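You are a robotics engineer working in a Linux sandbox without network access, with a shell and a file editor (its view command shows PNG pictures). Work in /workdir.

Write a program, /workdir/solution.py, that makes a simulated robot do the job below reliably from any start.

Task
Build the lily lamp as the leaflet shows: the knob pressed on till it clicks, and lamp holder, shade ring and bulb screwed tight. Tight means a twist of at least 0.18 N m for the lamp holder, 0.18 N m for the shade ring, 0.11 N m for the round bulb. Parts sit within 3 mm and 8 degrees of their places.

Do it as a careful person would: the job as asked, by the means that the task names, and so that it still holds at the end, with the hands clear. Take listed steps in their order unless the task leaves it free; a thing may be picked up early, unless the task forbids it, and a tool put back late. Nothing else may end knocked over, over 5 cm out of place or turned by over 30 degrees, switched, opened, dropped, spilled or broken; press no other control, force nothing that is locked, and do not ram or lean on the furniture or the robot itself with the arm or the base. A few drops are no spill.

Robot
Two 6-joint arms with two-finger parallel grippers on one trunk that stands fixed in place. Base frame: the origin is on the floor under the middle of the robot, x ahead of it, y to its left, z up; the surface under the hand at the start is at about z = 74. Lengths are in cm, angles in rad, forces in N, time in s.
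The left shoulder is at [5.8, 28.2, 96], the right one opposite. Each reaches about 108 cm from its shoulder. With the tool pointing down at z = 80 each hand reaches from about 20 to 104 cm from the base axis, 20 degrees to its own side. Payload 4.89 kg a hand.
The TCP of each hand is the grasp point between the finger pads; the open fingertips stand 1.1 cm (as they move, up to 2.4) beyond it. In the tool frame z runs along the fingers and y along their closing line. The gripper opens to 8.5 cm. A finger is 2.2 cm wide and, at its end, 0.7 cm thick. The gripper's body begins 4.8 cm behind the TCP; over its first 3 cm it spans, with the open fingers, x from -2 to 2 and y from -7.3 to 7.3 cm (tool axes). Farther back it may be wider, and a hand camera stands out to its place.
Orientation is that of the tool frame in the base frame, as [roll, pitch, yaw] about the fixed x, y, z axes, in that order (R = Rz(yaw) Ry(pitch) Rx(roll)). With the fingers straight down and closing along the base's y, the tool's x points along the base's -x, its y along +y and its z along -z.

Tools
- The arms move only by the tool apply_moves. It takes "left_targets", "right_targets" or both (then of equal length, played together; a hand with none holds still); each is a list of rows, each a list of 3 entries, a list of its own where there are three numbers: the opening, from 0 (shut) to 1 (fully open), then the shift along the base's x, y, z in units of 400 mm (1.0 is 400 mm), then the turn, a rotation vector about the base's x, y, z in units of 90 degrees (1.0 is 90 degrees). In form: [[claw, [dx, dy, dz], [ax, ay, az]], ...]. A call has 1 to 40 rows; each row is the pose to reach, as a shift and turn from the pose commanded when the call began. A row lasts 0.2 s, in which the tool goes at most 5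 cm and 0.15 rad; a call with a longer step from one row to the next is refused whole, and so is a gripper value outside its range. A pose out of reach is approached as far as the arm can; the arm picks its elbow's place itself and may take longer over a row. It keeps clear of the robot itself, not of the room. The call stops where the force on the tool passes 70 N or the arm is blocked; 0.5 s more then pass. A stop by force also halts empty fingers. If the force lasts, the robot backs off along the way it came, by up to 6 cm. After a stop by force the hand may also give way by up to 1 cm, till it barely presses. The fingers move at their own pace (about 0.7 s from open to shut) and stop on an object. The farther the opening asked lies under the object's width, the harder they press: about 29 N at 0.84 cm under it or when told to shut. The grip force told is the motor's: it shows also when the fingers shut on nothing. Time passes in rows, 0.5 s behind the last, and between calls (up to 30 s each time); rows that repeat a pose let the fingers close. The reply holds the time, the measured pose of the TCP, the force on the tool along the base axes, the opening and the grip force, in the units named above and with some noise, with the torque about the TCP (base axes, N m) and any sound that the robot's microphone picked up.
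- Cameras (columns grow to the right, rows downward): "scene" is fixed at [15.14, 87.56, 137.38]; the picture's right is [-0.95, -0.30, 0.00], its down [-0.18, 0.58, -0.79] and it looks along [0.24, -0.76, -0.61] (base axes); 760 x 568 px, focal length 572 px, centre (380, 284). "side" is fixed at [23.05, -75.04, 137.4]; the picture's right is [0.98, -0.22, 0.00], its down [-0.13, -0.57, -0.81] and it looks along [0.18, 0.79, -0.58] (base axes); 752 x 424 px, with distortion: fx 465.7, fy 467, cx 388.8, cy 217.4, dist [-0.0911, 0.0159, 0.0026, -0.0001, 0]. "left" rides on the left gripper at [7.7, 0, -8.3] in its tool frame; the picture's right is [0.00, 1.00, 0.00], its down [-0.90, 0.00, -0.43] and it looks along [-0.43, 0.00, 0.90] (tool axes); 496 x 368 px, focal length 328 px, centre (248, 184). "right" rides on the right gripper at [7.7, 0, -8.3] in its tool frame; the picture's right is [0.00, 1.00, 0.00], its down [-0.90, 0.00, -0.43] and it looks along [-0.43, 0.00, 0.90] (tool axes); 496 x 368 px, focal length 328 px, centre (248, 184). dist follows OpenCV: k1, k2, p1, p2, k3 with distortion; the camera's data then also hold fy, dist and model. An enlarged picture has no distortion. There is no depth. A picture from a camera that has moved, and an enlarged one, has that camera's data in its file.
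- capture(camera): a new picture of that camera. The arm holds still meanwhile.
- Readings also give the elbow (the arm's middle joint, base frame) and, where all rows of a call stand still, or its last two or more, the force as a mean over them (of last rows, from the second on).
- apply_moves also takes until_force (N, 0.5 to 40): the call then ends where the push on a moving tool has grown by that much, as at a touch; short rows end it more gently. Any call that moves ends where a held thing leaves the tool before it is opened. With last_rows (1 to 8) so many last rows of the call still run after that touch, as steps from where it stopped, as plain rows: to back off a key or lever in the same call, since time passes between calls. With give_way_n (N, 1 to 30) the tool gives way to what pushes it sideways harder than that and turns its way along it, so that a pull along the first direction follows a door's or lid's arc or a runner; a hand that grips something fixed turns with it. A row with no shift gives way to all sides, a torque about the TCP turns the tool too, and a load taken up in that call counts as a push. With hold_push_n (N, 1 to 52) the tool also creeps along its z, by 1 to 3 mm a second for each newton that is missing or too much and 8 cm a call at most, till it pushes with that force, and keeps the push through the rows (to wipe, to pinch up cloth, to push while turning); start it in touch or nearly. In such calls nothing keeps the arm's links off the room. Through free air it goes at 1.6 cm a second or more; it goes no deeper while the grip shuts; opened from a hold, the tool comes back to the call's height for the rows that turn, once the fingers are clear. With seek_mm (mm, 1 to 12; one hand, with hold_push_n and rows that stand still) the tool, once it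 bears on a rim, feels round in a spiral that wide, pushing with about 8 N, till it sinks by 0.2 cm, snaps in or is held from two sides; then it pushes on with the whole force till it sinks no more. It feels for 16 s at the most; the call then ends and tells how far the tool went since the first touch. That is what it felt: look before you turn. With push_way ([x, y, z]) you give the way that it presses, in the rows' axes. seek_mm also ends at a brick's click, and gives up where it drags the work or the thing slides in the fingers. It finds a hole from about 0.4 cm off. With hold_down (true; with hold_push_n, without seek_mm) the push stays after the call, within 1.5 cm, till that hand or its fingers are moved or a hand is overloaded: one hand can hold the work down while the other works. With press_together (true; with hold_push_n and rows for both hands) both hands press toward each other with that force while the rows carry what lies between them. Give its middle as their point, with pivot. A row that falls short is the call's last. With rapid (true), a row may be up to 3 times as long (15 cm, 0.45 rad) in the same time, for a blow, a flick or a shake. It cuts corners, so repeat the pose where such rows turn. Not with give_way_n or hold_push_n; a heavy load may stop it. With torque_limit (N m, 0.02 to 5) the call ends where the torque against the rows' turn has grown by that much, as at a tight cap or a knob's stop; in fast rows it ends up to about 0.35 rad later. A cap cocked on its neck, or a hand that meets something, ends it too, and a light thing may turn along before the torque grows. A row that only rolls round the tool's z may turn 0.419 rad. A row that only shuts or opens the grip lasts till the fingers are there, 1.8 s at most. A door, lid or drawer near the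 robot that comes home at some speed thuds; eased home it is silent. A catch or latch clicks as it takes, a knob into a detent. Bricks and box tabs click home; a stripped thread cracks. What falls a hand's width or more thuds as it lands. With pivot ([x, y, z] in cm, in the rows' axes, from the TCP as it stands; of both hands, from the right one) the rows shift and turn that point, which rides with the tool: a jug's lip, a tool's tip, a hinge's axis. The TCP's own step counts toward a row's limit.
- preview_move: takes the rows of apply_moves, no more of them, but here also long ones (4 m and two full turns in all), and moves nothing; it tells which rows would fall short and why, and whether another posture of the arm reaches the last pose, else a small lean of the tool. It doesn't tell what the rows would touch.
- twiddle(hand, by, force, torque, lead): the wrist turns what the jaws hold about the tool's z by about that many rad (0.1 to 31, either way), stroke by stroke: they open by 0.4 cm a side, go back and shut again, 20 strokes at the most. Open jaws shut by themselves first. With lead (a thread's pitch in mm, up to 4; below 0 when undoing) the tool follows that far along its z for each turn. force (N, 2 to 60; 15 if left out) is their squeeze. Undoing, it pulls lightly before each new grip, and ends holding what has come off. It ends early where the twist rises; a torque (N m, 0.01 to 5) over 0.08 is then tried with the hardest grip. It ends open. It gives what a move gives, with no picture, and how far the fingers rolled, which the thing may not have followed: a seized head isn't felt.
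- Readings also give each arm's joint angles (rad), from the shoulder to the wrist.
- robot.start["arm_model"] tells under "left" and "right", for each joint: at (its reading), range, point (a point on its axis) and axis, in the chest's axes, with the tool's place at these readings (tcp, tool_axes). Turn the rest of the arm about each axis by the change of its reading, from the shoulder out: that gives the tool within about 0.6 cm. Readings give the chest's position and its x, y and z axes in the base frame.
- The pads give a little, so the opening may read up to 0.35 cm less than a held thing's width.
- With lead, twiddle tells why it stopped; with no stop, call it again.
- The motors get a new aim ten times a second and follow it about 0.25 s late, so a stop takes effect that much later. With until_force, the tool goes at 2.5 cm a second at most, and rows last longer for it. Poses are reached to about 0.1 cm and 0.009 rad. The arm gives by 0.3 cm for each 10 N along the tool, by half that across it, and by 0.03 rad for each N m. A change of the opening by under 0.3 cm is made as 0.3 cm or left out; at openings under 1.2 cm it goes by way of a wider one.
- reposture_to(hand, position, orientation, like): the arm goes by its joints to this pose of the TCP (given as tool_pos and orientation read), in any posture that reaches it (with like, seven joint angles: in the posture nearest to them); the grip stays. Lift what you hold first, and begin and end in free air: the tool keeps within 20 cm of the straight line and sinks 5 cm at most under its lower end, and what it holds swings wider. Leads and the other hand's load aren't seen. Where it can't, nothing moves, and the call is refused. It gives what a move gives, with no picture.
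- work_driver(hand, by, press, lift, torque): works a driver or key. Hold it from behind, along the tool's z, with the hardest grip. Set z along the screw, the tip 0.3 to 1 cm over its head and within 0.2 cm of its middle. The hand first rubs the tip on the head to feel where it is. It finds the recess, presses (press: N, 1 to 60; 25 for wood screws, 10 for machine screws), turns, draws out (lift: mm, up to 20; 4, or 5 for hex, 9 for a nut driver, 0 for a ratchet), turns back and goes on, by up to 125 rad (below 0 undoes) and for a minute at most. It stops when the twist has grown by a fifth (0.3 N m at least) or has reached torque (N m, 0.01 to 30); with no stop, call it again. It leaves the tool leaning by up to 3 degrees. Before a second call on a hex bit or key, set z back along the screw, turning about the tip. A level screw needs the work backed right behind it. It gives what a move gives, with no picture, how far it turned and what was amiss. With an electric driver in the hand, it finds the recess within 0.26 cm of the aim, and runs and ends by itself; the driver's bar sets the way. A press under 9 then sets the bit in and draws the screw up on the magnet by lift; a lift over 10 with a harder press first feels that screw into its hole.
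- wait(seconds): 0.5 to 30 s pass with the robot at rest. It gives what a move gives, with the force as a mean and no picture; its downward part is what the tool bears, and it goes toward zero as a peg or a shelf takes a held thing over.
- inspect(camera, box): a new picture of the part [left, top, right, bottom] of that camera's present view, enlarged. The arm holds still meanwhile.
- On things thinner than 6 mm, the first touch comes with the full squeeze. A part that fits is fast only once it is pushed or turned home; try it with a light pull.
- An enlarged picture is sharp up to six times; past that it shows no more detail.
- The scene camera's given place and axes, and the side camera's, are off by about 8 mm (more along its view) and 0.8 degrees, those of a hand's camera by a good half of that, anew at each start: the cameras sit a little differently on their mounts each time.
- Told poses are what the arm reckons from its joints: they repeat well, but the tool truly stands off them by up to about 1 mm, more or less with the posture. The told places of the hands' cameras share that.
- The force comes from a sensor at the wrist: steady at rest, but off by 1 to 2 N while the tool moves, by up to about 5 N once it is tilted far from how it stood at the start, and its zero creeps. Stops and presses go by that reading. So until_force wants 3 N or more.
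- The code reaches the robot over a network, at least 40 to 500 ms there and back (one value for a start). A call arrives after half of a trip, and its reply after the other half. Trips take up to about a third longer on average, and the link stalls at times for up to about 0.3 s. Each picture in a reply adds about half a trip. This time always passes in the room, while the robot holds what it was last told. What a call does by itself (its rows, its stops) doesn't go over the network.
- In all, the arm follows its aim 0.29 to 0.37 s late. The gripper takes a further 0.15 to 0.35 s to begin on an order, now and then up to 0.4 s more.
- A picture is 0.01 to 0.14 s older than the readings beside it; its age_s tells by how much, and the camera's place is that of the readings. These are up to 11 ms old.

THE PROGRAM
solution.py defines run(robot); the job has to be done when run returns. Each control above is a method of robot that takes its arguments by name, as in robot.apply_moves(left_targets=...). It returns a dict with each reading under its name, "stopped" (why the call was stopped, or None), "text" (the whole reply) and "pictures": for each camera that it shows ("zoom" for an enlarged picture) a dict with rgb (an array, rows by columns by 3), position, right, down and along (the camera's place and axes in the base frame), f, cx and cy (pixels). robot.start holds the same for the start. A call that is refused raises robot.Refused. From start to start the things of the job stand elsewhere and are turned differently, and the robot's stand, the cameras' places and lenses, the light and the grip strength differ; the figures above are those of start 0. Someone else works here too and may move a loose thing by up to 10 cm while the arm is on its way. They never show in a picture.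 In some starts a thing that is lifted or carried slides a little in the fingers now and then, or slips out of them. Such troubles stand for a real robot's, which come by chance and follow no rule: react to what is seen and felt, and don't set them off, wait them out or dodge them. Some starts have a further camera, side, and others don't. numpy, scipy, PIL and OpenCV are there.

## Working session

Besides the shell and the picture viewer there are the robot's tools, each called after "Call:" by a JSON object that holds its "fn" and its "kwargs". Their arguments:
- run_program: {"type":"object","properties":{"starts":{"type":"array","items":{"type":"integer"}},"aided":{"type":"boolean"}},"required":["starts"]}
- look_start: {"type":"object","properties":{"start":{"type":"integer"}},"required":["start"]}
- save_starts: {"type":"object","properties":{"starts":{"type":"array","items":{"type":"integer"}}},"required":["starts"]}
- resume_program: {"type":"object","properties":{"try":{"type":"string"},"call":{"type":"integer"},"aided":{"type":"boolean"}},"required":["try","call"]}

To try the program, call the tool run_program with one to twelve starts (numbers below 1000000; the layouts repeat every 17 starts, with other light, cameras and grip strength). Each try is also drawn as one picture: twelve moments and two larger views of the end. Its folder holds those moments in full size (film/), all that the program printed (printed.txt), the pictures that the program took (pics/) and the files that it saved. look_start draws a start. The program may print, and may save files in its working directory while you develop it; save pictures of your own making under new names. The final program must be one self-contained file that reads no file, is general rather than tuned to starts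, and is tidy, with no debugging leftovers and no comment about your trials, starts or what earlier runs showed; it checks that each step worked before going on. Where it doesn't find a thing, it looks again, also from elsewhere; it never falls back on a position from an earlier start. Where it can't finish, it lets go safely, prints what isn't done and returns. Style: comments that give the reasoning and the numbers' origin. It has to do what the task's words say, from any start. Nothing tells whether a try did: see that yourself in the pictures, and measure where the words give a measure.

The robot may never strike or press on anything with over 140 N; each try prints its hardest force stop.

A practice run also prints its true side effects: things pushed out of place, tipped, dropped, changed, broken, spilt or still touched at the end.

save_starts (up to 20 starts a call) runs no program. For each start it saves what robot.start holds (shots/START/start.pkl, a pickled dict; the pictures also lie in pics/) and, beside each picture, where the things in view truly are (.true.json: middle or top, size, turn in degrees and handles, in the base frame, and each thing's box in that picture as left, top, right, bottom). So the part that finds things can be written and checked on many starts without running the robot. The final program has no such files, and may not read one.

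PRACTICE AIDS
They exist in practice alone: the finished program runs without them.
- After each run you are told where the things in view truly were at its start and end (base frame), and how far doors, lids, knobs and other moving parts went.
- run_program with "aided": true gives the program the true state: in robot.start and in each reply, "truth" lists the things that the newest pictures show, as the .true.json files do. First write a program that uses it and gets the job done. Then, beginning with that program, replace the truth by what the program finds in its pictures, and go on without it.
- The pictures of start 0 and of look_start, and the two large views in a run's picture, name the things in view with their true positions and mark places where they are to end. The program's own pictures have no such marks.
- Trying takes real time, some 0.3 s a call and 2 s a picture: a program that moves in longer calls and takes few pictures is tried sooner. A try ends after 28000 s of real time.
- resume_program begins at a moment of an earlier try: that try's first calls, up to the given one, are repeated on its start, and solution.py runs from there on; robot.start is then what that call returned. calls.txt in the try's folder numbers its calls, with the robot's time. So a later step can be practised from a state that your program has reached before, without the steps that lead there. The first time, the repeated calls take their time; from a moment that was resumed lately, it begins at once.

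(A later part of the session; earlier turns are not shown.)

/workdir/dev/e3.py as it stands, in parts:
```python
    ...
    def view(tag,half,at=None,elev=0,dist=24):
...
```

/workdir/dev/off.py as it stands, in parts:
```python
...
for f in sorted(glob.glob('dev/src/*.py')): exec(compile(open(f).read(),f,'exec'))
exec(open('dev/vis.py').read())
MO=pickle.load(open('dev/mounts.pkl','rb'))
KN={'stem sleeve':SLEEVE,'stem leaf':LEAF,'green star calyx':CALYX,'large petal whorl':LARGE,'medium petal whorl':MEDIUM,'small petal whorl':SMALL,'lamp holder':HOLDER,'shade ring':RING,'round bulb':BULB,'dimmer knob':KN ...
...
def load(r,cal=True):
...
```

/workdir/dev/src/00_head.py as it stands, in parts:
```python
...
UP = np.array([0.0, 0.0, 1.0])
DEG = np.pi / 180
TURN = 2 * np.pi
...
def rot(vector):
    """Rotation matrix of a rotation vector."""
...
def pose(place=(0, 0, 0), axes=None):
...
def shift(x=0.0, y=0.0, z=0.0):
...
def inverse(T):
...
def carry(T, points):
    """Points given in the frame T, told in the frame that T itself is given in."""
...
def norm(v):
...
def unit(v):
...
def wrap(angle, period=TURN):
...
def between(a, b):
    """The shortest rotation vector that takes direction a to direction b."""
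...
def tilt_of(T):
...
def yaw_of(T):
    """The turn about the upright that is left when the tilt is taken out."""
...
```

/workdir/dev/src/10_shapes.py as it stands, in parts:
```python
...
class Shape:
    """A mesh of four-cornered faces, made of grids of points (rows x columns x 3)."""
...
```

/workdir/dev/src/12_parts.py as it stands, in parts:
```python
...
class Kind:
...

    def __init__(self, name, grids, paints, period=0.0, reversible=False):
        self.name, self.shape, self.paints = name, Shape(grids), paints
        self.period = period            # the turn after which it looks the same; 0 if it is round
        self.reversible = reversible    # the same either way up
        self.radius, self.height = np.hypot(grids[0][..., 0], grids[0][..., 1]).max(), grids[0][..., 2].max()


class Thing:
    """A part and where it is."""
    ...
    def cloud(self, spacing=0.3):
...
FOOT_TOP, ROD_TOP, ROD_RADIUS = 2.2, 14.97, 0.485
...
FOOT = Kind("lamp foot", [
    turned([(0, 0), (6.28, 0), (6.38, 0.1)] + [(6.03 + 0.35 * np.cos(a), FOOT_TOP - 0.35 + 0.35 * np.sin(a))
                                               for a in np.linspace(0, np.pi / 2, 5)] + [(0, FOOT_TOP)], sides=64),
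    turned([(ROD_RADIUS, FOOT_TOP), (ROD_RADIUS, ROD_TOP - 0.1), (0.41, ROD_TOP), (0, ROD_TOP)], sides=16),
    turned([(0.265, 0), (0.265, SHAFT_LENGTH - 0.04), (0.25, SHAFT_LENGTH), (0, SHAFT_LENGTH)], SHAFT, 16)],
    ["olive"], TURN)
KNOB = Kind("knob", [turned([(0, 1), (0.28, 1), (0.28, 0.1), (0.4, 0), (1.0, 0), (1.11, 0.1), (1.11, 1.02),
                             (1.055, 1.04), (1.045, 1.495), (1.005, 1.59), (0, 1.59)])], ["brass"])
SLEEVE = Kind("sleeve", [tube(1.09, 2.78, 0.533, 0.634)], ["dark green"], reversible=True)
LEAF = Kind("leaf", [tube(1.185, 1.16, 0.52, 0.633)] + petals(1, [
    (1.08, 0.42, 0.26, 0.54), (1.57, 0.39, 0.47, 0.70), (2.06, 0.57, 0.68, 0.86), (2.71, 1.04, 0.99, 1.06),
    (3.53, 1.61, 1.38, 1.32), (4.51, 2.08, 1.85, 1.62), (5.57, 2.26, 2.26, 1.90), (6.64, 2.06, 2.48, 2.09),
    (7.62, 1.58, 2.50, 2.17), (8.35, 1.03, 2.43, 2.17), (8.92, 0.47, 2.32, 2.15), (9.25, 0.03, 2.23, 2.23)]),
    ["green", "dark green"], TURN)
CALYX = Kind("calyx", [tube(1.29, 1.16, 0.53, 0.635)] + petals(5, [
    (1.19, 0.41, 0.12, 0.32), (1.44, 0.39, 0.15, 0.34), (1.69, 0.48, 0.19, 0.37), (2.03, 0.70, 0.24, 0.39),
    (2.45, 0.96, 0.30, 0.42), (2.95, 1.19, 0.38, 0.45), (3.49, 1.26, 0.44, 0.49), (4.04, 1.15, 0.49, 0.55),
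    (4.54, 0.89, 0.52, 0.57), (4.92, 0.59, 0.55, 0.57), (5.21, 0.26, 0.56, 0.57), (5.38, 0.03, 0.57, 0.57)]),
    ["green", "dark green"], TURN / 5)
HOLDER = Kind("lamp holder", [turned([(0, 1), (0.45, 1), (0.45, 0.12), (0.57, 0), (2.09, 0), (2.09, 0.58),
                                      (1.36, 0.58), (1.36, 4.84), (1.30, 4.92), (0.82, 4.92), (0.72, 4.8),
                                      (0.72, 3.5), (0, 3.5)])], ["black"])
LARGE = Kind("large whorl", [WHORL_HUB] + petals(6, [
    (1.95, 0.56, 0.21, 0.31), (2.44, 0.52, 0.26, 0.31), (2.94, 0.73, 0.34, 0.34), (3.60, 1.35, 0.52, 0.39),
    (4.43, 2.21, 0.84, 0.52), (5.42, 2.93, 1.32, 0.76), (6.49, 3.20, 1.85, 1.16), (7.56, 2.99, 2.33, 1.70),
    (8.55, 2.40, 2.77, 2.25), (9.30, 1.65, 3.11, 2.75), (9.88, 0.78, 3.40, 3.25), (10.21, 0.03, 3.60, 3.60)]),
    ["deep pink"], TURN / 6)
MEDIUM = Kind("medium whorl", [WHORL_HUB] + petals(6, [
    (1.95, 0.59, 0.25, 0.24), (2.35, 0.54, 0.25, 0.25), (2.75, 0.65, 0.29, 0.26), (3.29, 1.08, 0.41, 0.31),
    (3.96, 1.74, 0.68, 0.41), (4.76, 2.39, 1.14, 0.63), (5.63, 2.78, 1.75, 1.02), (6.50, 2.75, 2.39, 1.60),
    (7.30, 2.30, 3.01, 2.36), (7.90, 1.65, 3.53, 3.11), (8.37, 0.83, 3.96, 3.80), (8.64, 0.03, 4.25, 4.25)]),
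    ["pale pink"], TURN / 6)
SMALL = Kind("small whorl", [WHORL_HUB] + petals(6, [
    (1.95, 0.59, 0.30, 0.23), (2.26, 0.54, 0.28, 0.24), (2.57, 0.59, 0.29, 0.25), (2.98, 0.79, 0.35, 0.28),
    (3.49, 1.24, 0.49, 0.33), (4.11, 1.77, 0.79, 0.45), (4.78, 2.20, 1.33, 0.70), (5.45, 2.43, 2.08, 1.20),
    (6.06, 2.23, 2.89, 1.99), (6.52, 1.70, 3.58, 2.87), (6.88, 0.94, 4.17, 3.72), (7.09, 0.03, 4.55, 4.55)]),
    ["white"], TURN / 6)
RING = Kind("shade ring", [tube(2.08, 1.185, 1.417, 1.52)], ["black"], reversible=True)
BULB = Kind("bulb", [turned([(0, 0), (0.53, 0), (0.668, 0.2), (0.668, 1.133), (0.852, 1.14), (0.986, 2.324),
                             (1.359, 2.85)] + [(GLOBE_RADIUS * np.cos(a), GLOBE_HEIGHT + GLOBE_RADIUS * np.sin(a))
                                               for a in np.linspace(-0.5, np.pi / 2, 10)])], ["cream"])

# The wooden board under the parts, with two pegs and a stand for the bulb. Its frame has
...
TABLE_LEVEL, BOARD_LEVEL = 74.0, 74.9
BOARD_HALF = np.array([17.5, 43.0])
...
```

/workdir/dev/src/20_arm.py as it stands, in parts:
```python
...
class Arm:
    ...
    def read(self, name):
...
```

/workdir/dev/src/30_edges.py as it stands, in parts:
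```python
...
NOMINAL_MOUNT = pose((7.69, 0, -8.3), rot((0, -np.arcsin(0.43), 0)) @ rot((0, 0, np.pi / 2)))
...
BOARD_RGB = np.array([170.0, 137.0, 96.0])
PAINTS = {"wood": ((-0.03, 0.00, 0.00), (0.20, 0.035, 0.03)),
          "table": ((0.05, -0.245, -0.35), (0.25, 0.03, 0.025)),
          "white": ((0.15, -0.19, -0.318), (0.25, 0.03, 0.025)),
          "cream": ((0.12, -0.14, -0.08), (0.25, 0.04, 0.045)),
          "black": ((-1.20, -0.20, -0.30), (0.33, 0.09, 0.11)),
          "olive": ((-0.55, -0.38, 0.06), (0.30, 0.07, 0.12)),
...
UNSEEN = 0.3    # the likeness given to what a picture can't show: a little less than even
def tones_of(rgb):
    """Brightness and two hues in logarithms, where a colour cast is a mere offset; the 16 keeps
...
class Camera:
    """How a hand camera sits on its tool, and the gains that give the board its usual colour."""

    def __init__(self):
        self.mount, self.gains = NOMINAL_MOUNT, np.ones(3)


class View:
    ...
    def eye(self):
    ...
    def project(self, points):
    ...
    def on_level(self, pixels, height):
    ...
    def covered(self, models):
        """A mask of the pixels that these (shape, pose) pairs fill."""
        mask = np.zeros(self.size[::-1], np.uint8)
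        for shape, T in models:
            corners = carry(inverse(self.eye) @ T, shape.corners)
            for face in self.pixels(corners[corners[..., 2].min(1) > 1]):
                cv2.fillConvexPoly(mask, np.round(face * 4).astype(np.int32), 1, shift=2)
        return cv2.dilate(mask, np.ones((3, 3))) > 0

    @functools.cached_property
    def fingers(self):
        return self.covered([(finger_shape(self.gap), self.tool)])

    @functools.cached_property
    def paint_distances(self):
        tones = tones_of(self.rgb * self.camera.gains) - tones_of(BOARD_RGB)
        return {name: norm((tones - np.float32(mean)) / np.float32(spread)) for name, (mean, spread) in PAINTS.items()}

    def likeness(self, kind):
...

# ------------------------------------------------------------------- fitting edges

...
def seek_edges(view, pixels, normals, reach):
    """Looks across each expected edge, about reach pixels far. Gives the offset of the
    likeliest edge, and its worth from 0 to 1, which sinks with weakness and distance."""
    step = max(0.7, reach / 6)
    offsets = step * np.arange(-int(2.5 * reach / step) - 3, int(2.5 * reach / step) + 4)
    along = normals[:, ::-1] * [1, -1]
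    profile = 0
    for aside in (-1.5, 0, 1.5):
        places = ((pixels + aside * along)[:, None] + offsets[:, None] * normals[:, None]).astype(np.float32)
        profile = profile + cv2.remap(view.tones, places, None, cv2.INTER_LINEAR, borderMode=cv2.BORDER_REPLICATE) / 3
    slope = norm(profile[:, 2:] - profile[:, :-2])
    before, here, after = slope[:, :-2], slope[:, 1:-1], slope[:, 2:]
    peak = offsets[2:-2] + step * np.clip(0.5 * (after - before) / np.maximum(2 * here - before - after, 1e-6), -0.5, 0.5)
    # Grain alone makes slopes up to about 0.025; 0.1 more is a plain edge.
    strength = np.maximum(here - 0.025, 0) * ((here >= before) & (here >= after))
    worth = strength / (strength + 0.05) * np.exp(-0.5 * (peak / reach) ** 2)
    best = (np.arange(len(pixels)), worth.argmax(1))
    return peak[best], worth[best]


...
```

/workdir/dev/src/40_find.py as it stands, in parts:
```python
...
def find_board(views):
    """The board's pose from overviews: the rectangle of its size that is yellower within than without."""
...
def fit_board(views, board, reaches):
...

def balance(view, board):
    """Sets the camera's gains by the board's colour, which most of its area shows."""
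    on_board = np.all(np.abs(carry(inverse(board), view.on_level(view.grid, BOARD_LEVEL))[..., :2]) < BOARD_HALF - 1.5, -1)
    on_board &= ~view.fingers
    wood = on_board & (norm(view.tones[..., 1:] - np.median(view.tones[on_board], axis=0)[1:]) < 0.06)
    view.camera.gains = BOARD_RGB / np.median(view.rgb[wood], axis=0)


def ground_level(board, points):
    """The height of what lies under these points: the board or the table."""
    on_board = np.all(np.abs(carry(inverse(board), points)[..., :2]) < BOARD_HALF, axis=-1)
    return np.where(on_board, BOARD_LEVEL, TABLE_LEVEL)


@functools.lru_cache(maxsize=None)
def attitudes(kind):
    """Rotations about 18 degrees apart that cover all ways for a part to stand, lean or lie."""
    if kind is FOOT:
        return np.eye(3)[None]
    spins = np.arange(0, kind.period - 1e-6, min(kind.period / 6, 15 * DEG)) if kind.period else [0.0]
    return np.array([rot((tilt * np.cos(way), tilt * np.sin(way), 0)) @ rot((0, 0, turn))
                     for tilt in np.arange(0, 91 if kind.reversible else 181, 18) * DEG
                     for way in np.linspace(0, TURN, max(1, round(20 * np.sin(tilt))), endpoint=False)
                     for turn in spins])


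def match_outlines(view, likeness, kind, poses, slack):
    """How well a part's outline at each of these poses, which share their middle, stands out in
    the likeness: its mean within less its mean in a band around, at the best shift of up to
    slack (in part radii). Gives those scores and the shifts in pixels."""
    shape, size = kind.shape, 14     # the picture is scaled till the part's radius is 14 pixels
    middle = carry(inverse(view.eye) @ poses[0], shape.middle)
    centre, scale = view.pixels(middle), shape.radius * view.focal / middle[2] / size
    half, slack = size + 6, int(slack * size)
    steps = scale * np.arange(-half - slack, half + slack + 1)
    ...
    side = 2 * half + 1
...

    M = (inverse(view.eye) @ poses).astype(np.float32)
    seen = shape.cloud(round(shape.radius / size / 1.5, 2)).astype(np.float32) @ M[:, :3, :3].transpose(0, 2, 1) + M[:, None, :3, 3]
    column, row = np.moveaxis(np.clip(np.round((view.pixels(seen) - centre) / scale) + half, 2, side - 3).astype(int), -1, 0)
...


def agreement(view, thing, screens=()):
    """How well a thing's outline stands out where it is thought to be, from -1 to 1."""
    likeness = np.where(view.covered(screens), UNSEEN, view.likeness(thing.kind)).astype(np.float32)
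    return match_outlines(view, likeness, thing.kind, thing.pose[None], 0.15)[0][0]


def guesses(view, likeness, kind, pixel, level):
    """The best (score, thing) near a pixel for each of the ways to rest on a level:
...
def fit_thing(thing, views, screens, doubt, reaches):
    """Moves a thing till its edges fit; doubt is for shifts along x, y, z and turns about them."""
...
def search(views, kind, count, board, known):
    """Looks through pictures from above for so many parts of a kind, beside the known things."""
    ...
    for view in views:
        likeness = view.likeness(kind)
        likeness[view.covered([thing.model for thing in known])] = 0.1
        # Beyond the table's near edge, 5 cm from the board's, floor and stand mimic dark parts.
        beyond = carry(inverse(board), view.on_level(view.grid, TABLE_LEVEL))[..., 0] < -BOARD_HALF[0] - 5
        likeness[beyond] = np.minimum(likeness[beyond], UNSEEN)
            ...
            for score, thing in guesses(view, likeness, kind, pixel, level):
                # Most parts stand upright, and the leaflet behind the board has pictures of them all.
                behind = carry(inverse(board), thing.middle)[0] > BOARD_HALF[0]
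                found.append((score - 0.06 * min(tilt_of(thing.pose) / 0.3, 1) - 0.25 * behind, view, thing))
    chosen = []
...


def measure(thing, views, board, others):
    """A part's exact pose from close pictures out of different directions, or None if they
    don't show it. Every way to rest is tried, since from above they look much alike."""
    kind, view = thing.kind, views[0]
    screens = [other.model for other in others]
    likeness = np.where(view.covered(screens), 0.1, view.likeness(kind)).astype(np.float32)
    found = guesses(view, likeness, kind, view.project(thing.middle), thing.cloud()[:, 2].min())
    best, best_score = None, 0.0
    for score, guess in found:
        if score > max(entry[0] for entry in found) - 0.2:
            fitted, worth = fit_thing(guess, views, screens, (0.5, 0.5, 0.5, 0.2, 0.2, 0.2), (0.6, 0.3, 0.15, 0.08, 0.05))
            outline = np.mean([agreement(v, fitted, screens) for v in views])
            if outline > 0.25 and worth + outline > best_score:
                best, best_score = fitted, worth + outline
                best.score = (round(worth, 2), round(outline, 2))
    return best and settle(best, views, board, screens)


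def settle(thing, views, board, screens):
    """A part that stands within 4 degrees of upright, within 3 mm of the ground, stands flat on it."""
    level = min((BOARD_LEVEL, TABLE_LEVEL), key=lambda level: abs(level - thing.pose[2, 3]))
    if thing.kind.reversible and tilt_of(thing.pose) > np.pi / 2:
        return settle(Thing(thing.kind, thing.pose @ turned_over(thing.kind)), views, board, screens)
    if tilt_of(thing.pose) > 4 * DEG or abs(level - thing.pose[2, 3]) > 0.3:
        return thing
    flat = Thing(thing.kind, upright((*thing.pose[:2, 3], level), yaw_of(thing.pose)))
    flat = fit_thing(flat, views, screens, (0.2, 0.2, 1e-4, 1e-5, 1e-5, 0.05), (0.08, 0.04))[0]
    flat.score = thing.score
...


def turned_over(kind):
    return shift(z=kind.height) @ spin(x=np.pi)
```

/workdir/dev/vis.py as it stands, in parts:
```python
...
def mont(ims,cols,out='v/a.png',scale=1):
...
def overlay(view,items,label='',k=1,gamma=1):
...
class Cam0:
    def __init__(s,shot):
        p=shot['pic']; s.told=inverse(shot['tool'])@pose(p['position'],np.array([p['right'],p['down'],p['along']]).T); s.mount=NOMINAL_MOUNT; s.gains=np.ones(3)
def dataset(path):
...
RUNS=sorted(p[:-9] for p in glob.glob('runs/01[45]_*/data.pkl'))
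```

View /workdir/v/a.png

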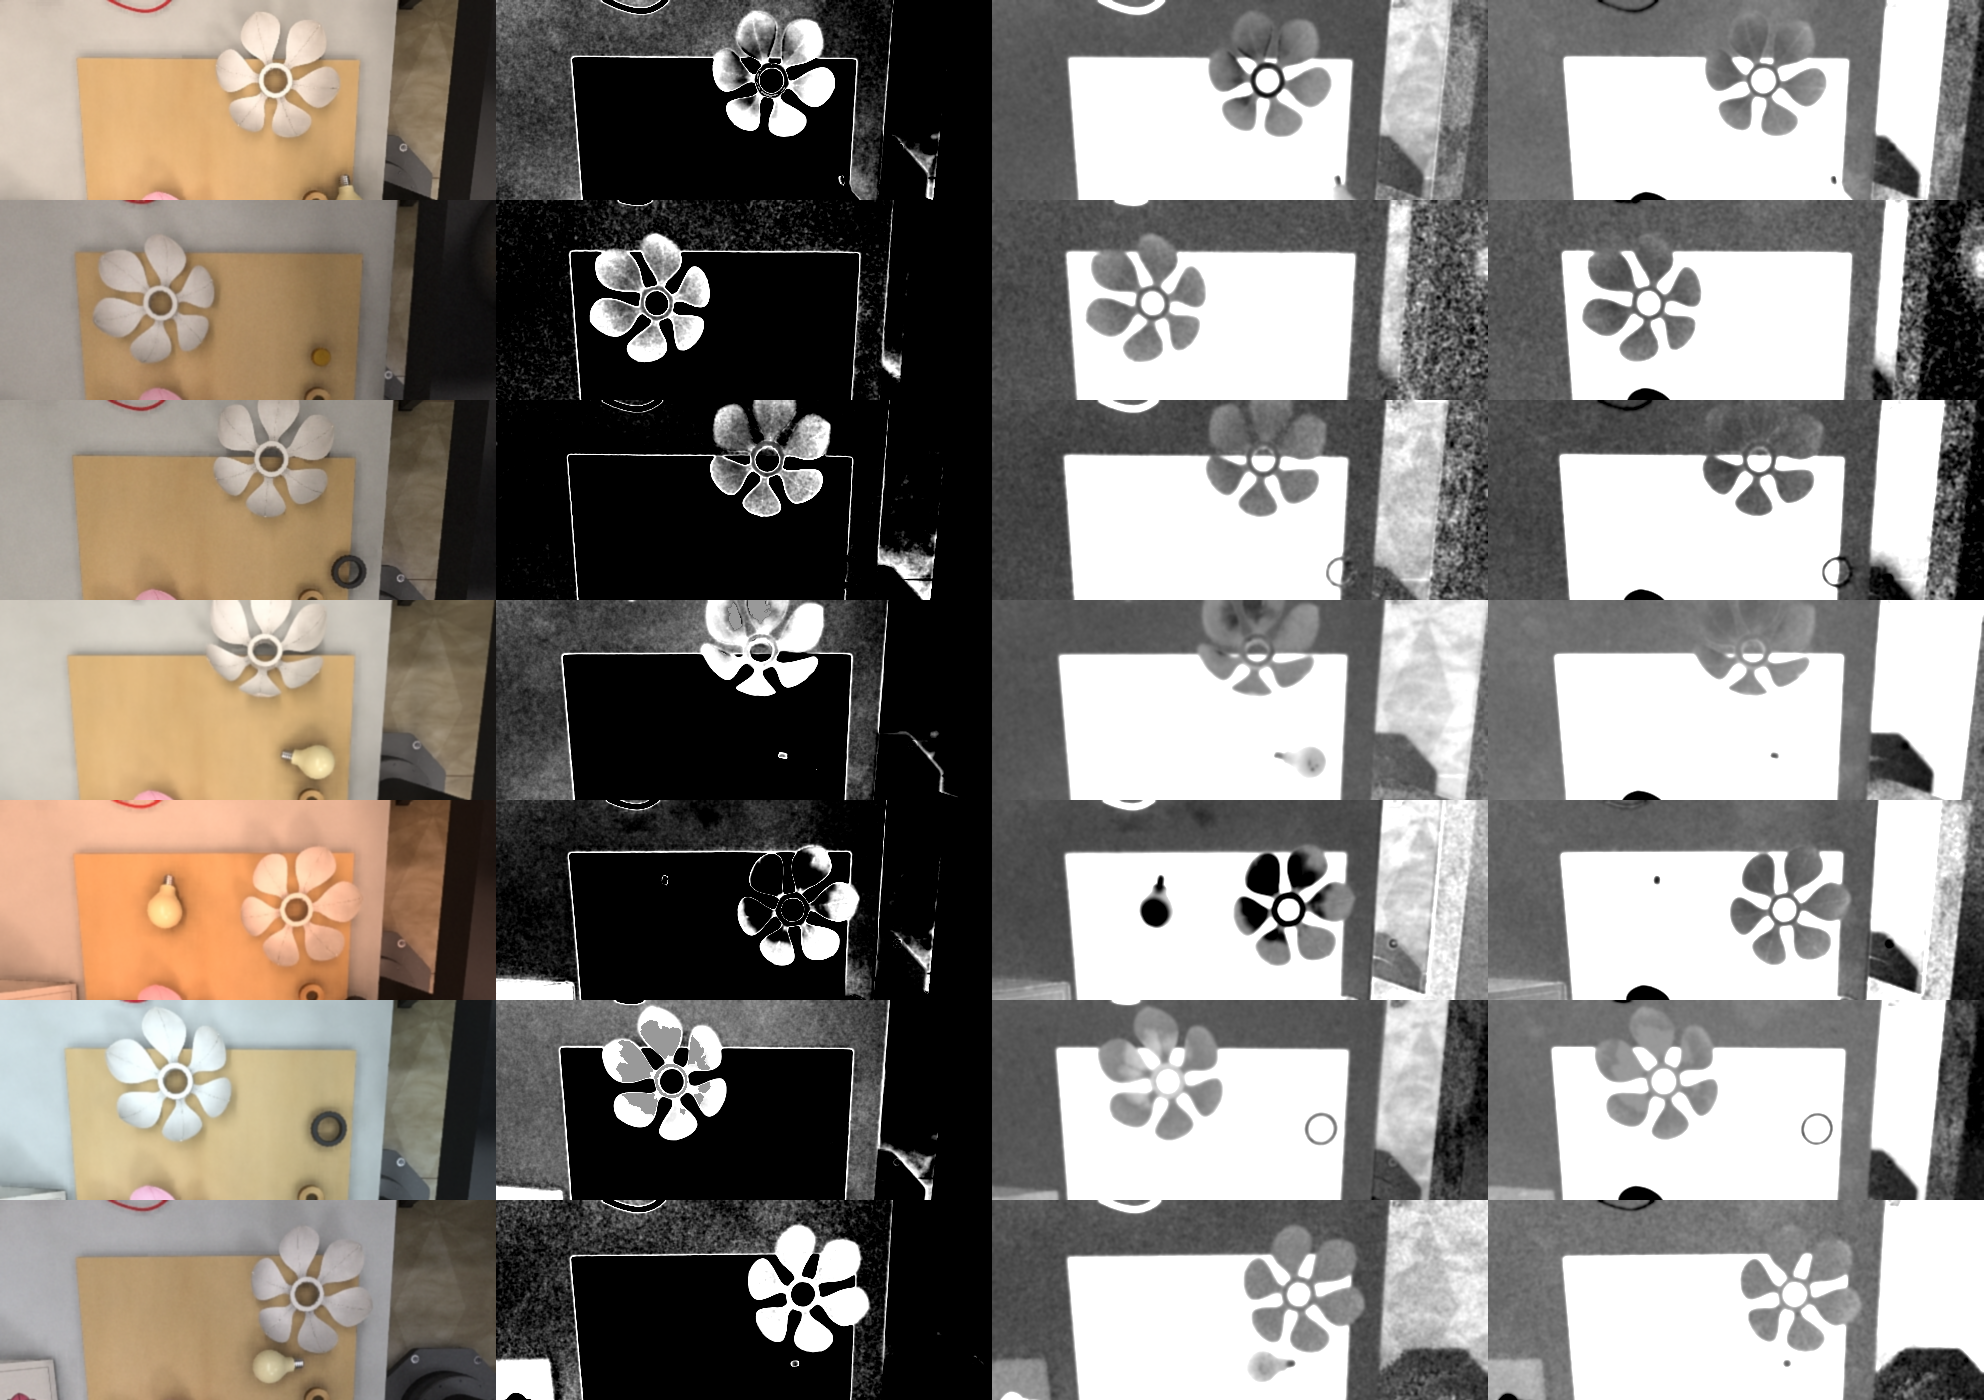

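```bash
cd /workdir && export OMP_NUM_THREADS=1 && python - <<'E'
s=open('dev/src/30_edges.py').read()
s=s.replace('''    """How a hand camera sits on its tool, and the gains that give the board its usual colour."""

    def __init__(self):
        self.mount, self.gains = NOMINAL_MOUNT, np.ones(3)
''','''    """How a hand camera sits on its tool, and how it renders colours."""

    def __init__(self):
        self.mount, self.gains, self.paints = NOMINAL_MOUNT, np.ones(3), dict(PAINTS)
''')
a=s.index('    @functools.cached_property\n    def paint_distances'); b=s.index('# ------------------------------------------------------------------- fitting edges')
s=s[:a]+'''    def over(self, board, level):
        """For each pixel, the place on a level that it looks at, in the board's frame."""
        return carry(inverse(board), self.on_level(self.grid, level))[..., :2]

    def colours(self):
        return tones_of(self.rgb * self.camera.gains) - tones_of(BOARD_RGB)

    @functools.cached_property
    def paint_distances(self):
        """How many spreads each pixel lies from each material. Where red or blue is at the
        sensor's limit, the true colour may have any more of it."""
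        colours, full, distances = self.colours(), self.rgb > 240, {}
        for name, (mean, spread) in self.camera.paints.items():
            off = (colours - np.float32(mean)) / np.float32(spread)
            off[full[..., 0] & (off[..., 1] < 0), 1] = 0
            off[full[..., 2] & (off[..., 2] > 0), 2] = 0
            distances[name] = norm(off)
        return distances

    def likeness(self, kind, board):
        """For each pixel, from 0 to 1, how much more it is like this kind of part than like any other
        material. A colour over 4.5 spreads from all is none of them; glare has lost its colour."""
        distances = dict(self.paint_distances)
        on_board = np.all(np.abs(self.over(board, BOARD_LEVEL)) < BOARD_HALF - 0.3, axis=-1)
        distances["table"] = np.where(on_board, np.inf, distances["table"])
        own = np.min([distances.pop(name) for name in kind.paints], axis=0)
        likeness = np.clip(0.5 + 0.4 * (np.min(list(distances.values()), axis=0).clip(max=4.5) - own), 0, 1)
        likeness[self.rgb[..., 1] > 245] = 0.7
        likeness[self.fingers] = UNSEEN
        return likeness.astype(np.float32)


'''+s[b:]
s=s.replace('"table": ((0.05, -0.245, -0.35), (0.25, 0.03, 0.025)),\n          "white": ((0.15, -0.19, -0.318), (0.25, 0.03, 0.025)),','"table": ((0.05, -0.245, -0.35), (0.25, 0.03, 0.025)),\n          "white": ((0.15, -0.195, -0.325), (0.25, 0.03, 0.025)),')
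open('dev/src/30_edges.py','w').write(s)

s=open('dev/src/12_parts.py').read()
s=s.replace('''    def __init__(self, name, grids, paints, period=0.0, reversible=False):
        self.name, self.shape, self.paints = name, Shape(grids), paints
''','''    def __init__(self, name, grids, paints, period=0.0, reversible=False, painted=(0, np.inf),
                 tilts=(0, 18, 36, 144, 162, 180)):
        self.name, self.shape = name, Shape(grids)
        self.paints, self.painted = paints, painted     # its materials, and between which heights
        self.tilts = np.array(tilts) * DEG              # how it can rest, the usual way first
''')
s=s.replace('["olive"], TURN)','["olive"], TURN, painted=(0, FOOT_TOP), tilts=[0])')
s=s.replace('(0, 1.59)])], ["brass"])','(0, 1.59)])],\n            ["brass"], tilts=(0, 18, 36, 90, 162, 180))')
s=s.replace('["dark green"], reversible=True)','["dark green"], reversible=True, tilts=(0, 25, 65, 90))')
s=s.replace('(0, 3.5)])], ["black"])','(0, 3.5)])], ["black"], tilts=(0, 18, 81, 100, 180))')
s=s.replace('["black"], reversible=True)','["black"], reversible=True, tilts=(0, 18, 36, 90))')
s=s.replace('np.pi / 2, 10)])], ["cream"])','np.pi / 2, 10)])],\n            ["cream"], painted=(1.2, np.inf), tilts=(71, 0, 57, 85))')
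open('dev/src/12_parts.py','w').write(s)

s=open('dev/src/40_find.py').read()
a=s.index('def balance'); b=s.index('def ground_level')
s=s[:a]+'''def balance(view, board):
    """Learns a camera's colours from the board and from the table at its ends. The white
    whorl differs from the table by so little that it has to be told relative to that."""
    camera, outside = view.camera, np.abs(view.over(board, BOARD_LEVEL)) - BOARD_HALF
    on_board = (outside.max(-1) < -1.5) & ~view.fingers
    wood = on_board & (norm(view.tones[..., 1:] - np.median(view.tones[on_board], axis=0)[1:]) < 0.06)
    camera.gains = BOARD_RGB / np.median(view.rgb[wood], axis=0)
    table = (np.abs(outside.max(-1) - 3) < 1.5) & (view.paint_distances["table"] < 3) & (view.rgb.max(-1) < 240)
    if table.sum() > 300:
        offset = (np.median(view.colours()[table], axis=0) - PAINTS["table"][0]) * [0, 1, 1]
        camera.paints.update({name: (PAINTS[name][0] + offset, PAINTS[name][1]) for name in ("table", "white")})


'''+s[b:]
a=s.index('    """Rotations about 18'); b=s.index('def match_outlines')
s=s[:a]+'''    """Rotations about 18 degrees apart that cover all ways for a part to stand, lean or lie."""
    spins = np.arange(0, kind.period - 1e-6, min(kind.period / 6, 15 * DEG)) if kind.period else [0.0]
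    return np.array([rot((tilt * np.cos(way), tilt * np.sin(way), 0)) @ rot((0, 0, turn)) for tilt in kind.tilts
                     for way in np.linspace(0, TURN, max(1, round(20 * np.sin(tilt))), endpoint=False)
                     for turn in spins])


'''+s[b:]
s=s.replace('''    seen = shape.cloud(round(shape.radius / size / 1.5, 2)).astype(np.float32) @ M''','''    cloud = shape.cloud(round(shape.radius / size / 1.5, 2)).astype(np.float32)
    seen = cloud[(cloud[:, 2] >= kind.painted[0]) & (cloud[:, 2] <= kind.painted[1])] @ M''')
s=s.replace('def agreement(view, thing, screens=()):','def agreement(view, thing, board, screens=()):').replace('view.likeness(thing.kind)).astype(np.float32)','view.likeness(thing.kind, board))').replace('view.likeness(kind)).astype(np.float32)','view.likeness(kind, board))').replace('view.likeness(kind)','view.likeness(kind, board)').replace('agreement(v, fitted, screens)','agreement(v, fitted, board, screens)')
s=s.replace('carry(inverse(board), view.on_level(view.grid, TABLE_LEVEL))[..., 0]','view.over(board, TABLE_LEVEL)[..., 0]')
s=s.replace("min(tilt_of(thing.pose) / 0.3, 1)","(abs(tilt_of(thing.pose) - kind.tilts[0]) > 0.1)").replace("# Most parts stand upright,","# Most parts rest the usual way,")
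open('dev/src/40_find.py','w').write(s)
s=open('dev/vis.py').read()
s=s.replace("s.gains=np.ones(3)","s.gains=np.ones(3); s.paints=dict(PAINTS)")
open('dev/vis.py','w').write(s)
E
cat > /tmp/t3.py <<'E'
exec(open('dev/off.py').read())
ims=[]
for r in [RUNS[int(a)] for a in sys.argv[2:]]:
    d=load(r,False); far=[s['view'] for s in d['shots'] if s['tag']=='far']; V=[s['view'] for s in d['shots'] if s['tag']=='survey']
    B=find_board(far)
    for v in far: balance(v,B)
    tF=[t for t in d['things'] if t.kind is FOOT][0]
    for side,c in d['cams'].items(): c.mount=MO[r,side]
    B=fit_board(V,B,(1,0.4,0.2))
    known=[tF]; t0=time.time()
    for kind,n in ((LARGE,1),(MEDIUM,1),(SMALL,1),(CALYX,1),(LEAF,2),(BULB,1),(HOLDER,1),(RING,1),(KNOB,1),(SLEEVE,3)):
        known+=search(V,kind,n,B,known)
    print(r,len(known),'%.1fs'%(time.time()-t0)); t0=time.time(); o=[]
    for g in known[1:]:
        C=[s['view'] for s in d['shots'] if s['tag'].startswith('close') and KN[s['tag'][6:]] is g.kind and norm(s['view'].project(g.middle)-s['view'].size/2)<110]
        c=[t for t in d['things'] if t.kind is g.kind]; t=min(c,key=lambda t:norm(t.middle-g.middle)) if c else None
        name=g.kind.name.split()[-1 if g.kind in (HOLDER,RING) else 0]
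        if len(C)<2 or not t: o.append(f'{name} {g.score:.2f} noviews'); continue
        m=measure(g,C[::-1][:2],B,[k for k in known if k is not g and norm(k.middle-g.middle)<16])
        if not m: o.append(f'{name} {g.score:.2f} NONE'); ims.append(overlay(C[1],[g.model],name+' NONE')); continue
        e=norm(m.pose[:3,3]-t.pose[:3,3]) if not t.t['tilt'] else norm(m.middle-t.middle); tl=tilt_of(m.pose)/DEG
        o.append(f"{name} {g.score:.2f} {m.score[0]:.2f}/{m.score[1]:.2f} e{e:.2f}"+(f" t{tl:.0f}/{t.t['tilt']}" if tl>0.1 or t.t['tilt'] else '')+(f" y{wrap(yaw_of(m.pose)-yaw_of(t.pose),g.kind.period)/DEG:.1f}" if g.kind.period else ''))
        if t.t['tilt'] or tl>0.1 or e>0.15: ims.append(overlay(C[0],[m.model],o[-1]))
    print('   %.1fs'%(time.time()-t0),'; '.join(o),flush=True)
mont([cv2.resize(i,(331,245),interpolation=cv2.INTER_AREA) for i in ims],6,sys.argv[1])
E
python /tmp/t3.py v/a.png 3 4 5 6 > /tmp/a.txt 2>&1 & python /tmp/t3.py v/b.png 7 8 9 > /tmp/b.txt 2>&1; wait; cat /tmp/a.txt /tmp/b.txt
```

```text
runs/015_start17 14 6.2s
   6.8s large 0.75 0.77/0.78 e0.11 y0.1; medium 0.76 0.71/0.78 e0.06 y-0.1; small 0.60 0.68/0.64 e0.03 y-0.4; calyx 0.66 0.87/0.79 e0.12 y-0.0; leaf 0.74 noviews; leaf 0.73 0.84/0.84 e0.05 t5/5 y0.3; bulb 0.81 0.74/0.82 e0.13 t71/71; holder 0.85 0.78/0.88 e0.09; ring 0.68 0.71/0.68 e0.03; knob 0.77 0.79/0.90 e0.09; sleeve 0.74 0.83/0.87 e0.04 t90/90; sleeve 0.72 0.84/0.82 e0.05; sleeve 0.59 0.83/0.81 e0.09
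runs/015_start22 14 5.5s
   6.0s large 0.75 0.79/0.79 e0.06 y-0.2; medium 0.78 0.70/0.77 e0.06 y-0.0; small 0.70 0.68/0.71 e0.01 y-0.1; calyx 0.67 0.88/0.79 e0.04 y-0.2; leaf 0.80 0.82/0.82 e0.03 y0.0; leaf 0.69 noviews; bulb 0.80 0.72/0.84 e0.13 t71/71; holder 0.83 0.77/0.73 e0.05; ring 0.76 0.71/0.78 e0.09; knob 0.80 0.81/0.90 e0.02; sleeve 0.73 0.79/0.81 e0.01; sleeve 0.72 0.84/0.80 e0.04; sleeve 0.65 0.83/0.83 e0.03
runs/015_start25 14 5.9s
   6.5s large 0.72 0.74/0.79 e0.02 y0.0; medium 0.78 0.73/0.79 e0.04 y0.1; small 0.49 0.66/0.66 e0.02 y-0.4; calyx 0.64 0.77/0.79 e0.05 y0.1; leaf 0.79 0.72/0.83 e0.01 y0.1; leaf 0.74 0.69/0.83 e0.10 y0.0; bulb 0.80 0.62/0.82 e0.14 t69/71; holder 0.87 0.80/0.89 e0.08; ring 0.72 0.73/0.69 e0.07; knob 0.78 0.73/0.91 e0.02; sleeve 0.72 0.75/0.81 e0.03; sleeve 0.58 0.78/0.81 e0.04; sleeve 0.56 0.77/0.81 e0.02
runs/015_start29 14 5.8s
   7.3s large 0.76 0.79/0.80 e0.02 y0.4; medium 0.79 0.72/0.78 e0.07 y0.4; small 0.42 0.61/0.64 e0.07 t17/17 y1.1; calyx 0.67 0.88/0.79 e0.04 y0.4; leaf 0.77 0.83/0.84 e0.07 y0.3; leaf 0.72 0.74/0.83 e0.10 t36/35 y-1.9; bulb 0.84 0.65/0.85 e0.21 t62/71; holder 0.88 0.80/0.89 e0.05; ring 0.75 0.71/0.68 e0.05; knob 0.77 0.80/0.89 e0.04; sleeve 0.73 0.84/0.81 e0.04; sleeve 0.72 0.79/0.86 e0.03 t89/90; sleeve 0.71 0.82/0.81 e0.04
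runs/015_start31 14 7.0s
Traceback (most recent call last):
  File "/tmp/t3.py", line 22, in <module>
    o.append(f"{name} {g.score:.2f} {m.score[0]:.2f}/{m.score[1]:.2f} e{e:.2f}"+(f" t{tl:.0f}/{t.t['tilt']}" if tl>0.1 or t.t['tilt'] else '')+(f" y{wrap(yaw_of(m.pose)-yaw_of(t.pose),g.kind.period)/DEG:.1f}" if g.kind.period else ''))
                                     ^^^^^^^
AttributeError: 'Thing' object has no attribute 'score'
```

```bash
cd /workdir && export OMP_NUM_THREADS=1 && python - <<'E'
s=open('dev/src/40_find.py').read()
a=s.index('def settle'); b=s.index('def turned_over')
s=s[:a]+'''def resting(kind, axes, place, level):
    """A part with these axes, its middle over a place and its lowest point on a level."""
    height = level - ((kind.shape.points - kind.shape.middle) @ axes[2]).min()
    return Thing(kind, pose(np.append(place[:2], height) - axes @ kind.shape.middle, axes))


def settle(thing, views, board, screens):
    """Pictures from above tell tilt and height least well. So a part that is close to
    standing or lying flat on the board or the table is taken to do just that."""
    kind = thing.kind
    if kind.reversible and tilt_of(thing.pose) > np.pi / 2:
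        thing = Thing(kind, thing.pose @ turned_over(kind))
    tilt, lowest = tilt_of(thing.pose), thing.cloud()[:, 2].min()
    level = min((BOARD_LEVEL, TABLE_LEVEL), key=lambda level: abs(level - lowest))
    if tilt < 4 * DEG and abs(level - lowest) < 0.3:
        flat = 0.0
    elif kind.lying and abs(tilt - kind.lying) < 14 * DEG and np.all(
            ground_level(board, carry(thing.pose, [(0, 0, 0.3), (0, 0, 0.7 * kind.height)])) == level):
        flat = kind.lying
    else:
        return thing
    axes = rot(unit(between(UP, thing.pose[:3, 2])) * (flat - tilt)) @ thing.pose[:3, :3]
    return fit_thing(resting(kind, axes, thing.middle, level), views, screens,
                     (0.2, 0.2, 1e-4, 1e-5, 1e-5, 0.1), (0.15, 0.08, 0.04))[0]


'''+s[b:]
s=s.replace('''    return best and settle(best, views, board, screens)''','''    r = best and settle(best, views, board, screens)
    if r: r.score = best.score
    return r''')
open('dev/src/40_find.py','w').write(s)
s=open('dev/src/12_parts.py').read()
s=s.replace("tilts=(0, 18, 36, 144, 162, 180)):","tilts=(0, 18, 36, 144, 162, 180), lying=0):").replace("        self.period = period ","        self.lying = lying * DEG        # its tilt when it lies on flat ground, if it can\n        self.period = period ")
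s=s.replace("tilts=(0, 18, 36, 90, 162, 180))","tilts=(0, 18, 36, 90, 162, 180), lying=90)").replace("tilts=(0, 25, 65, 90))","tilts=(0, 25, 65, 90), lying=90)").replace("tilts=(0, 18, 81, 100, 180))","tilts=(0, 18, 80, 100, 180), lying=100)").replace("tilts=(71, 0, 57, 85))","tilts=(71, 0, 57, 85), lying=71)")
open('dev/src/12_parts.py','w').write(s)
E
python /tmp/t3.py v/a.png 3 4 5 6 > /tmp/a.txt 2>&1 & python /tmp/t3.py v/b.png 7 8 9 > /tmp/b.txt 2>&1; wait; grep -o "bulb[^;]*" /tmp/a.txt; cat /tmp/b.txt
```

```text
bulb 0.81 0.74/0.82 e0.10 t71/71
bulb 0.80 0.72/0.84 e0.12 t71/71
bulb 0.80 0.62/0.82 e0.13 t71/71
bulb 0.84 0.65/0.85 e0.21 t62/71
runs/015_start31 14 6.7s
   8.5s large 0.75 0.78/0.79 e0.06 y-0.1; medium 0.75 0.73/0.77 e0.03 y0.1; small 0.70 0.69/0.71 e0.04 y-0.1; calyx 0.66 0.84/0.79 e0.08 y-0.1; leaf 0.80 0.81/0.84 e0.06 y0.5; leaf 0.79 0.79/0.83 e0.07 y0.1; bulb 0.85 0.63/0.83 e0.22 t62/71; holder 0.87 0.79/0.87 e0.05; ring 0.50 0.69/0.47 e0.18 t16/18; knob 0.83 0.79/0.88 e0.03; sleeve 0.75 0.78/0.85 e0.04 t90/90; sleeve 0.71 0.81/0.81 e0.05; sleeve 0.59 0.82/0.83 e0.02
runs/015_start33 14 5.2s
   7.5s large 0.73 0.78/0.78 e0.10 y0.2; medium 0.73 0.70/0.77 e0.04 y0.2; small 0.58 0.66/0.68 e0.04 y0.2; calyx 0.66 0.89/0.79 e0.03 y0.1; leaf 0.80 0.84/0.83 e0.10 y-0.5; leaf 0.75 0.73/0.83 e0.03 y-0.7; bulb 0.74 0.66/0.80 e0.14 t54/59; holder 0.87 0.77/0.86 e0.07; ring 0.74 0.71/0.78 e0.09; knob 0.80 0.74/0.89 e0.07; sleeve 0.71 0.82/0.82 e0.05; sleeve 0.71 0.83/0.81 e0.02; sleeve 0.71 0.83/0.82 e0.03
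runs/015_start35 14 5.9s
   7.2s large 0.77 0.76/0.79 e0.04 y0.1; medium 0.77 0.72/0.78 e0.02 y0.5; small 0.69 0.67/0.70 e0.01 y-0.3; calyx 0.65 0.86/0.78 e0.07 y0.1; leaf 0.79 0.78/0.84 e0.06 y0.1; leaf 0.74 0.50/0.79 e0.13 t28/35 y4.3; bulb 0.84 0.56/0.82 e0.34 t87/71; holder 0.88 0.81/0.89 e0.07; ring 0.77 0.70/0.77 e0.03; knob 0.80 0.72/0.76 e0.03; sleeve 0.73 0.82/0.81 e0.04; sleeve 0.72 0.83/0.87 e0.05 t90/90; sleeve 0.63 0.81/0.82 e0.03
```

View /workdir/v/b.png

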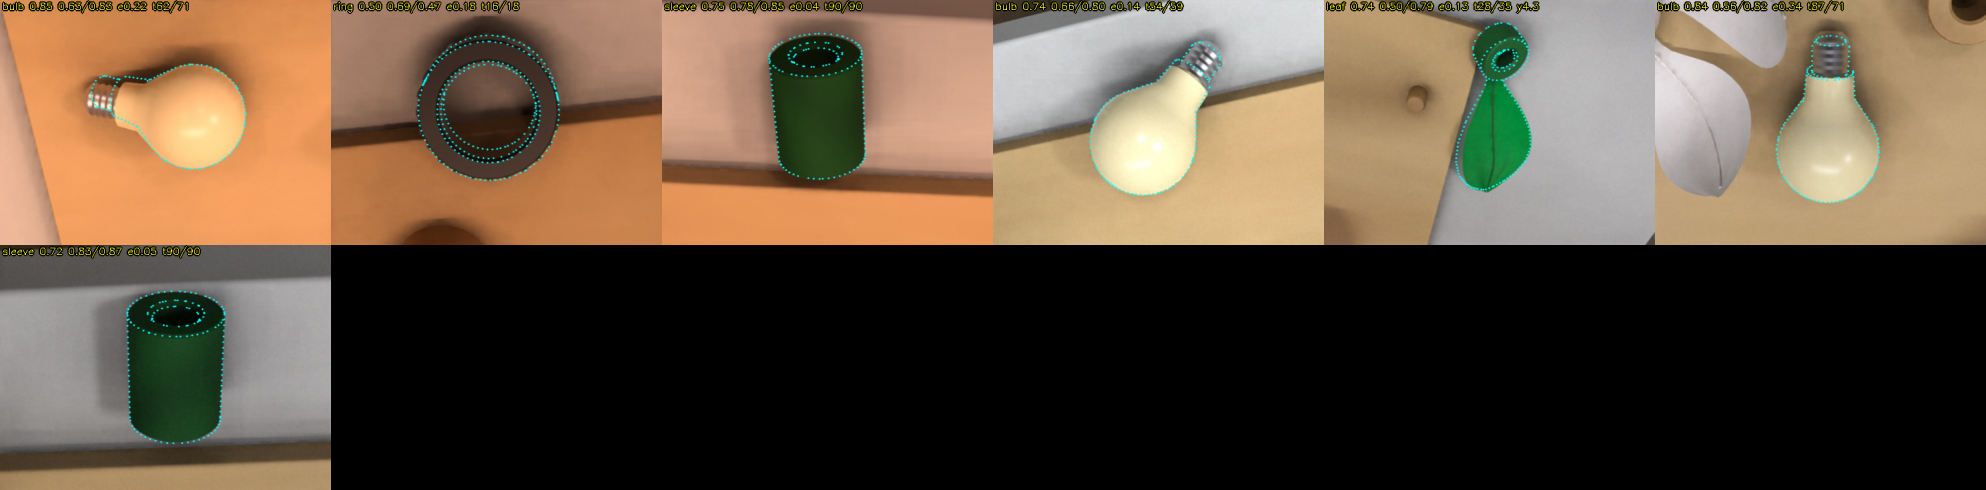

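```bash
cd /workdir && export OMP_NUM_THREADS=1 && python - <<'E'
s=open('dev/src/40_find.py').read()
a=s.index('def measure'); b=s.index('def resting')
s=s[:a]+'''def measure(thing, views, board, others):
    """A part's exact pose from close pictures out of different directions, or None if they
    don't show it. Every way to rest is tried, since from above they look much alike."""
    kind, view = thing.kind, views[0]
    screens = [other.model for other in others]
    maps = [np.where(v.covered(screens), UNSEEN, v.likeness(kind, board)) for v in views]

    def judged(guess, reaches):
        fitted, worth = fit_thing(guess, views, screens, (0.5, 0.5, 0.5, 0.2, 0.2, 0.2), reaches)
        outline = np.mean([match_outlines(v, m, kind, fitted.pose[None], 0.15)[0][0] for v, m in zip(views, maps)])
        return worth + outline, outline, fitted

    found = guesses(view, maps[0], kind, view.project(thing.middle), thing.cloud()[:, 2].min())
    tries = [judged(guess, (0.6, 0.3, 0.15, 0.08, 0.05))
             for score, guess in found if score > max(entry[0] for entry in found) - 0.2]
    _, outline, best = max(tries, key=lambda entry: entry[0])
    if tilt_of(best.pose) > 4 * DEG:
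        # A shadow's edge can hold a tilted part's fit off by some degrees; new starts shake it loose.
        tries += [judged(Thing(kind, pose(best.middle, rot(turn)) @ shift(*-best.middle) @ best.pose), (0.3, 0.15, 0.08, 0.05))
                  for turn in 10 * DEG * np.vstack([np.eye(3), -np.eye(3)])]
        _, outline, best = max(tries, key=lambda entry: entry[0])
    r = settle(best, views, board, screens) if outline > 0.25 else None
    if r: r.score = (_-outline, outline)
    return r


'''+s[b:]
open('dev/src/40_find.py','w').write(s)
s=open('dev/src/30_edges.py').read()
s=s.replace('''    worth = strength / (strength + 0.05) * np.exp(-0.5 * (peak / reach) ** 2)
    best = (np.arange(len(pixels)), worth.argmax(1))
    return peak[best], worth[best]''','''    nearness = np.exp(-0.5 * (peak / reach) ** 2)
    best = (np.arange(len(pixels)), (strength / (strength + 0.2) * nearness).argmax(1))
    return peak[best], (strength / (strength + 0.05) * nearness)[best]''')
open('dev/src/30_edges.py','w').write(s)
E
python /tmp/t3.py v/a.png 3 4 5 6 > /tmp/a.txt 2>&1 & python /tmp/t3.py v/b.png 7 8 9 > /tmp/b.txt 2>&1; wait; cat /tmp/a.txt /tmp/b.txt | tr ';' '\n' | grep -E " t[0-9]|NONE|Error|e0\.[1-9]"
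```

```text
   6.1s large 0.75 0.77/0.78 e0.11 y0.1
 calyx 0.66 0.87/0.79 e0.12 y-0.0
 leaf 0.73 0.84/0.84 e0.05 t5/5 y0.3
 bulb 0.81 0.75/0.82 e0.10 t71/71
 holder 0.85 0.78/0.88 e0.10
 ring 0.68 0.70/0.68 e0.10
 sleeve 0.74 0.83/0.87 e0.03 t90/90
 bulb 0.80 0.73/0.84 e0.13 t71/71
 leaf 0.74 0.69/0.83 e0.10 y0.0
 bulb 0.80 0.63/0.82 e0.13 t71/71
 small 0.42 0.61/0.64 e0.07 t17/17 y1.1
 leaf 0.72 0.74/0.83 e0.09 t36/35 y-2.0
 bulb 0.84 0.66/0.85 e0.21 t62/71
 sleeve 0.72 0.79/0.86 e0.03 t90/90
 bulb 0.85 0.67/0.81 e0.11 t71/71
 ring 0.50 0.69/0.47 e0.19 t16/18
 sleeve 0.75 0.79/0.85 e0.04 t90/90
   6.5s large 0.73 0.78/0.78 e0.10 y0.2
 leaf 0.80 0.84/0.83 e0.10 y-0.5
 bulb 0.74 0.69/0.80 e0.44 t71/59
 leaf 0.74 0.78/0.83 e0.06 t35/35 y4.6
 bulb 0.84 0.58/0.82 e0.07 t71/71
 sleeve 0.72 0.83/0.87 e0.05 t90/90
```

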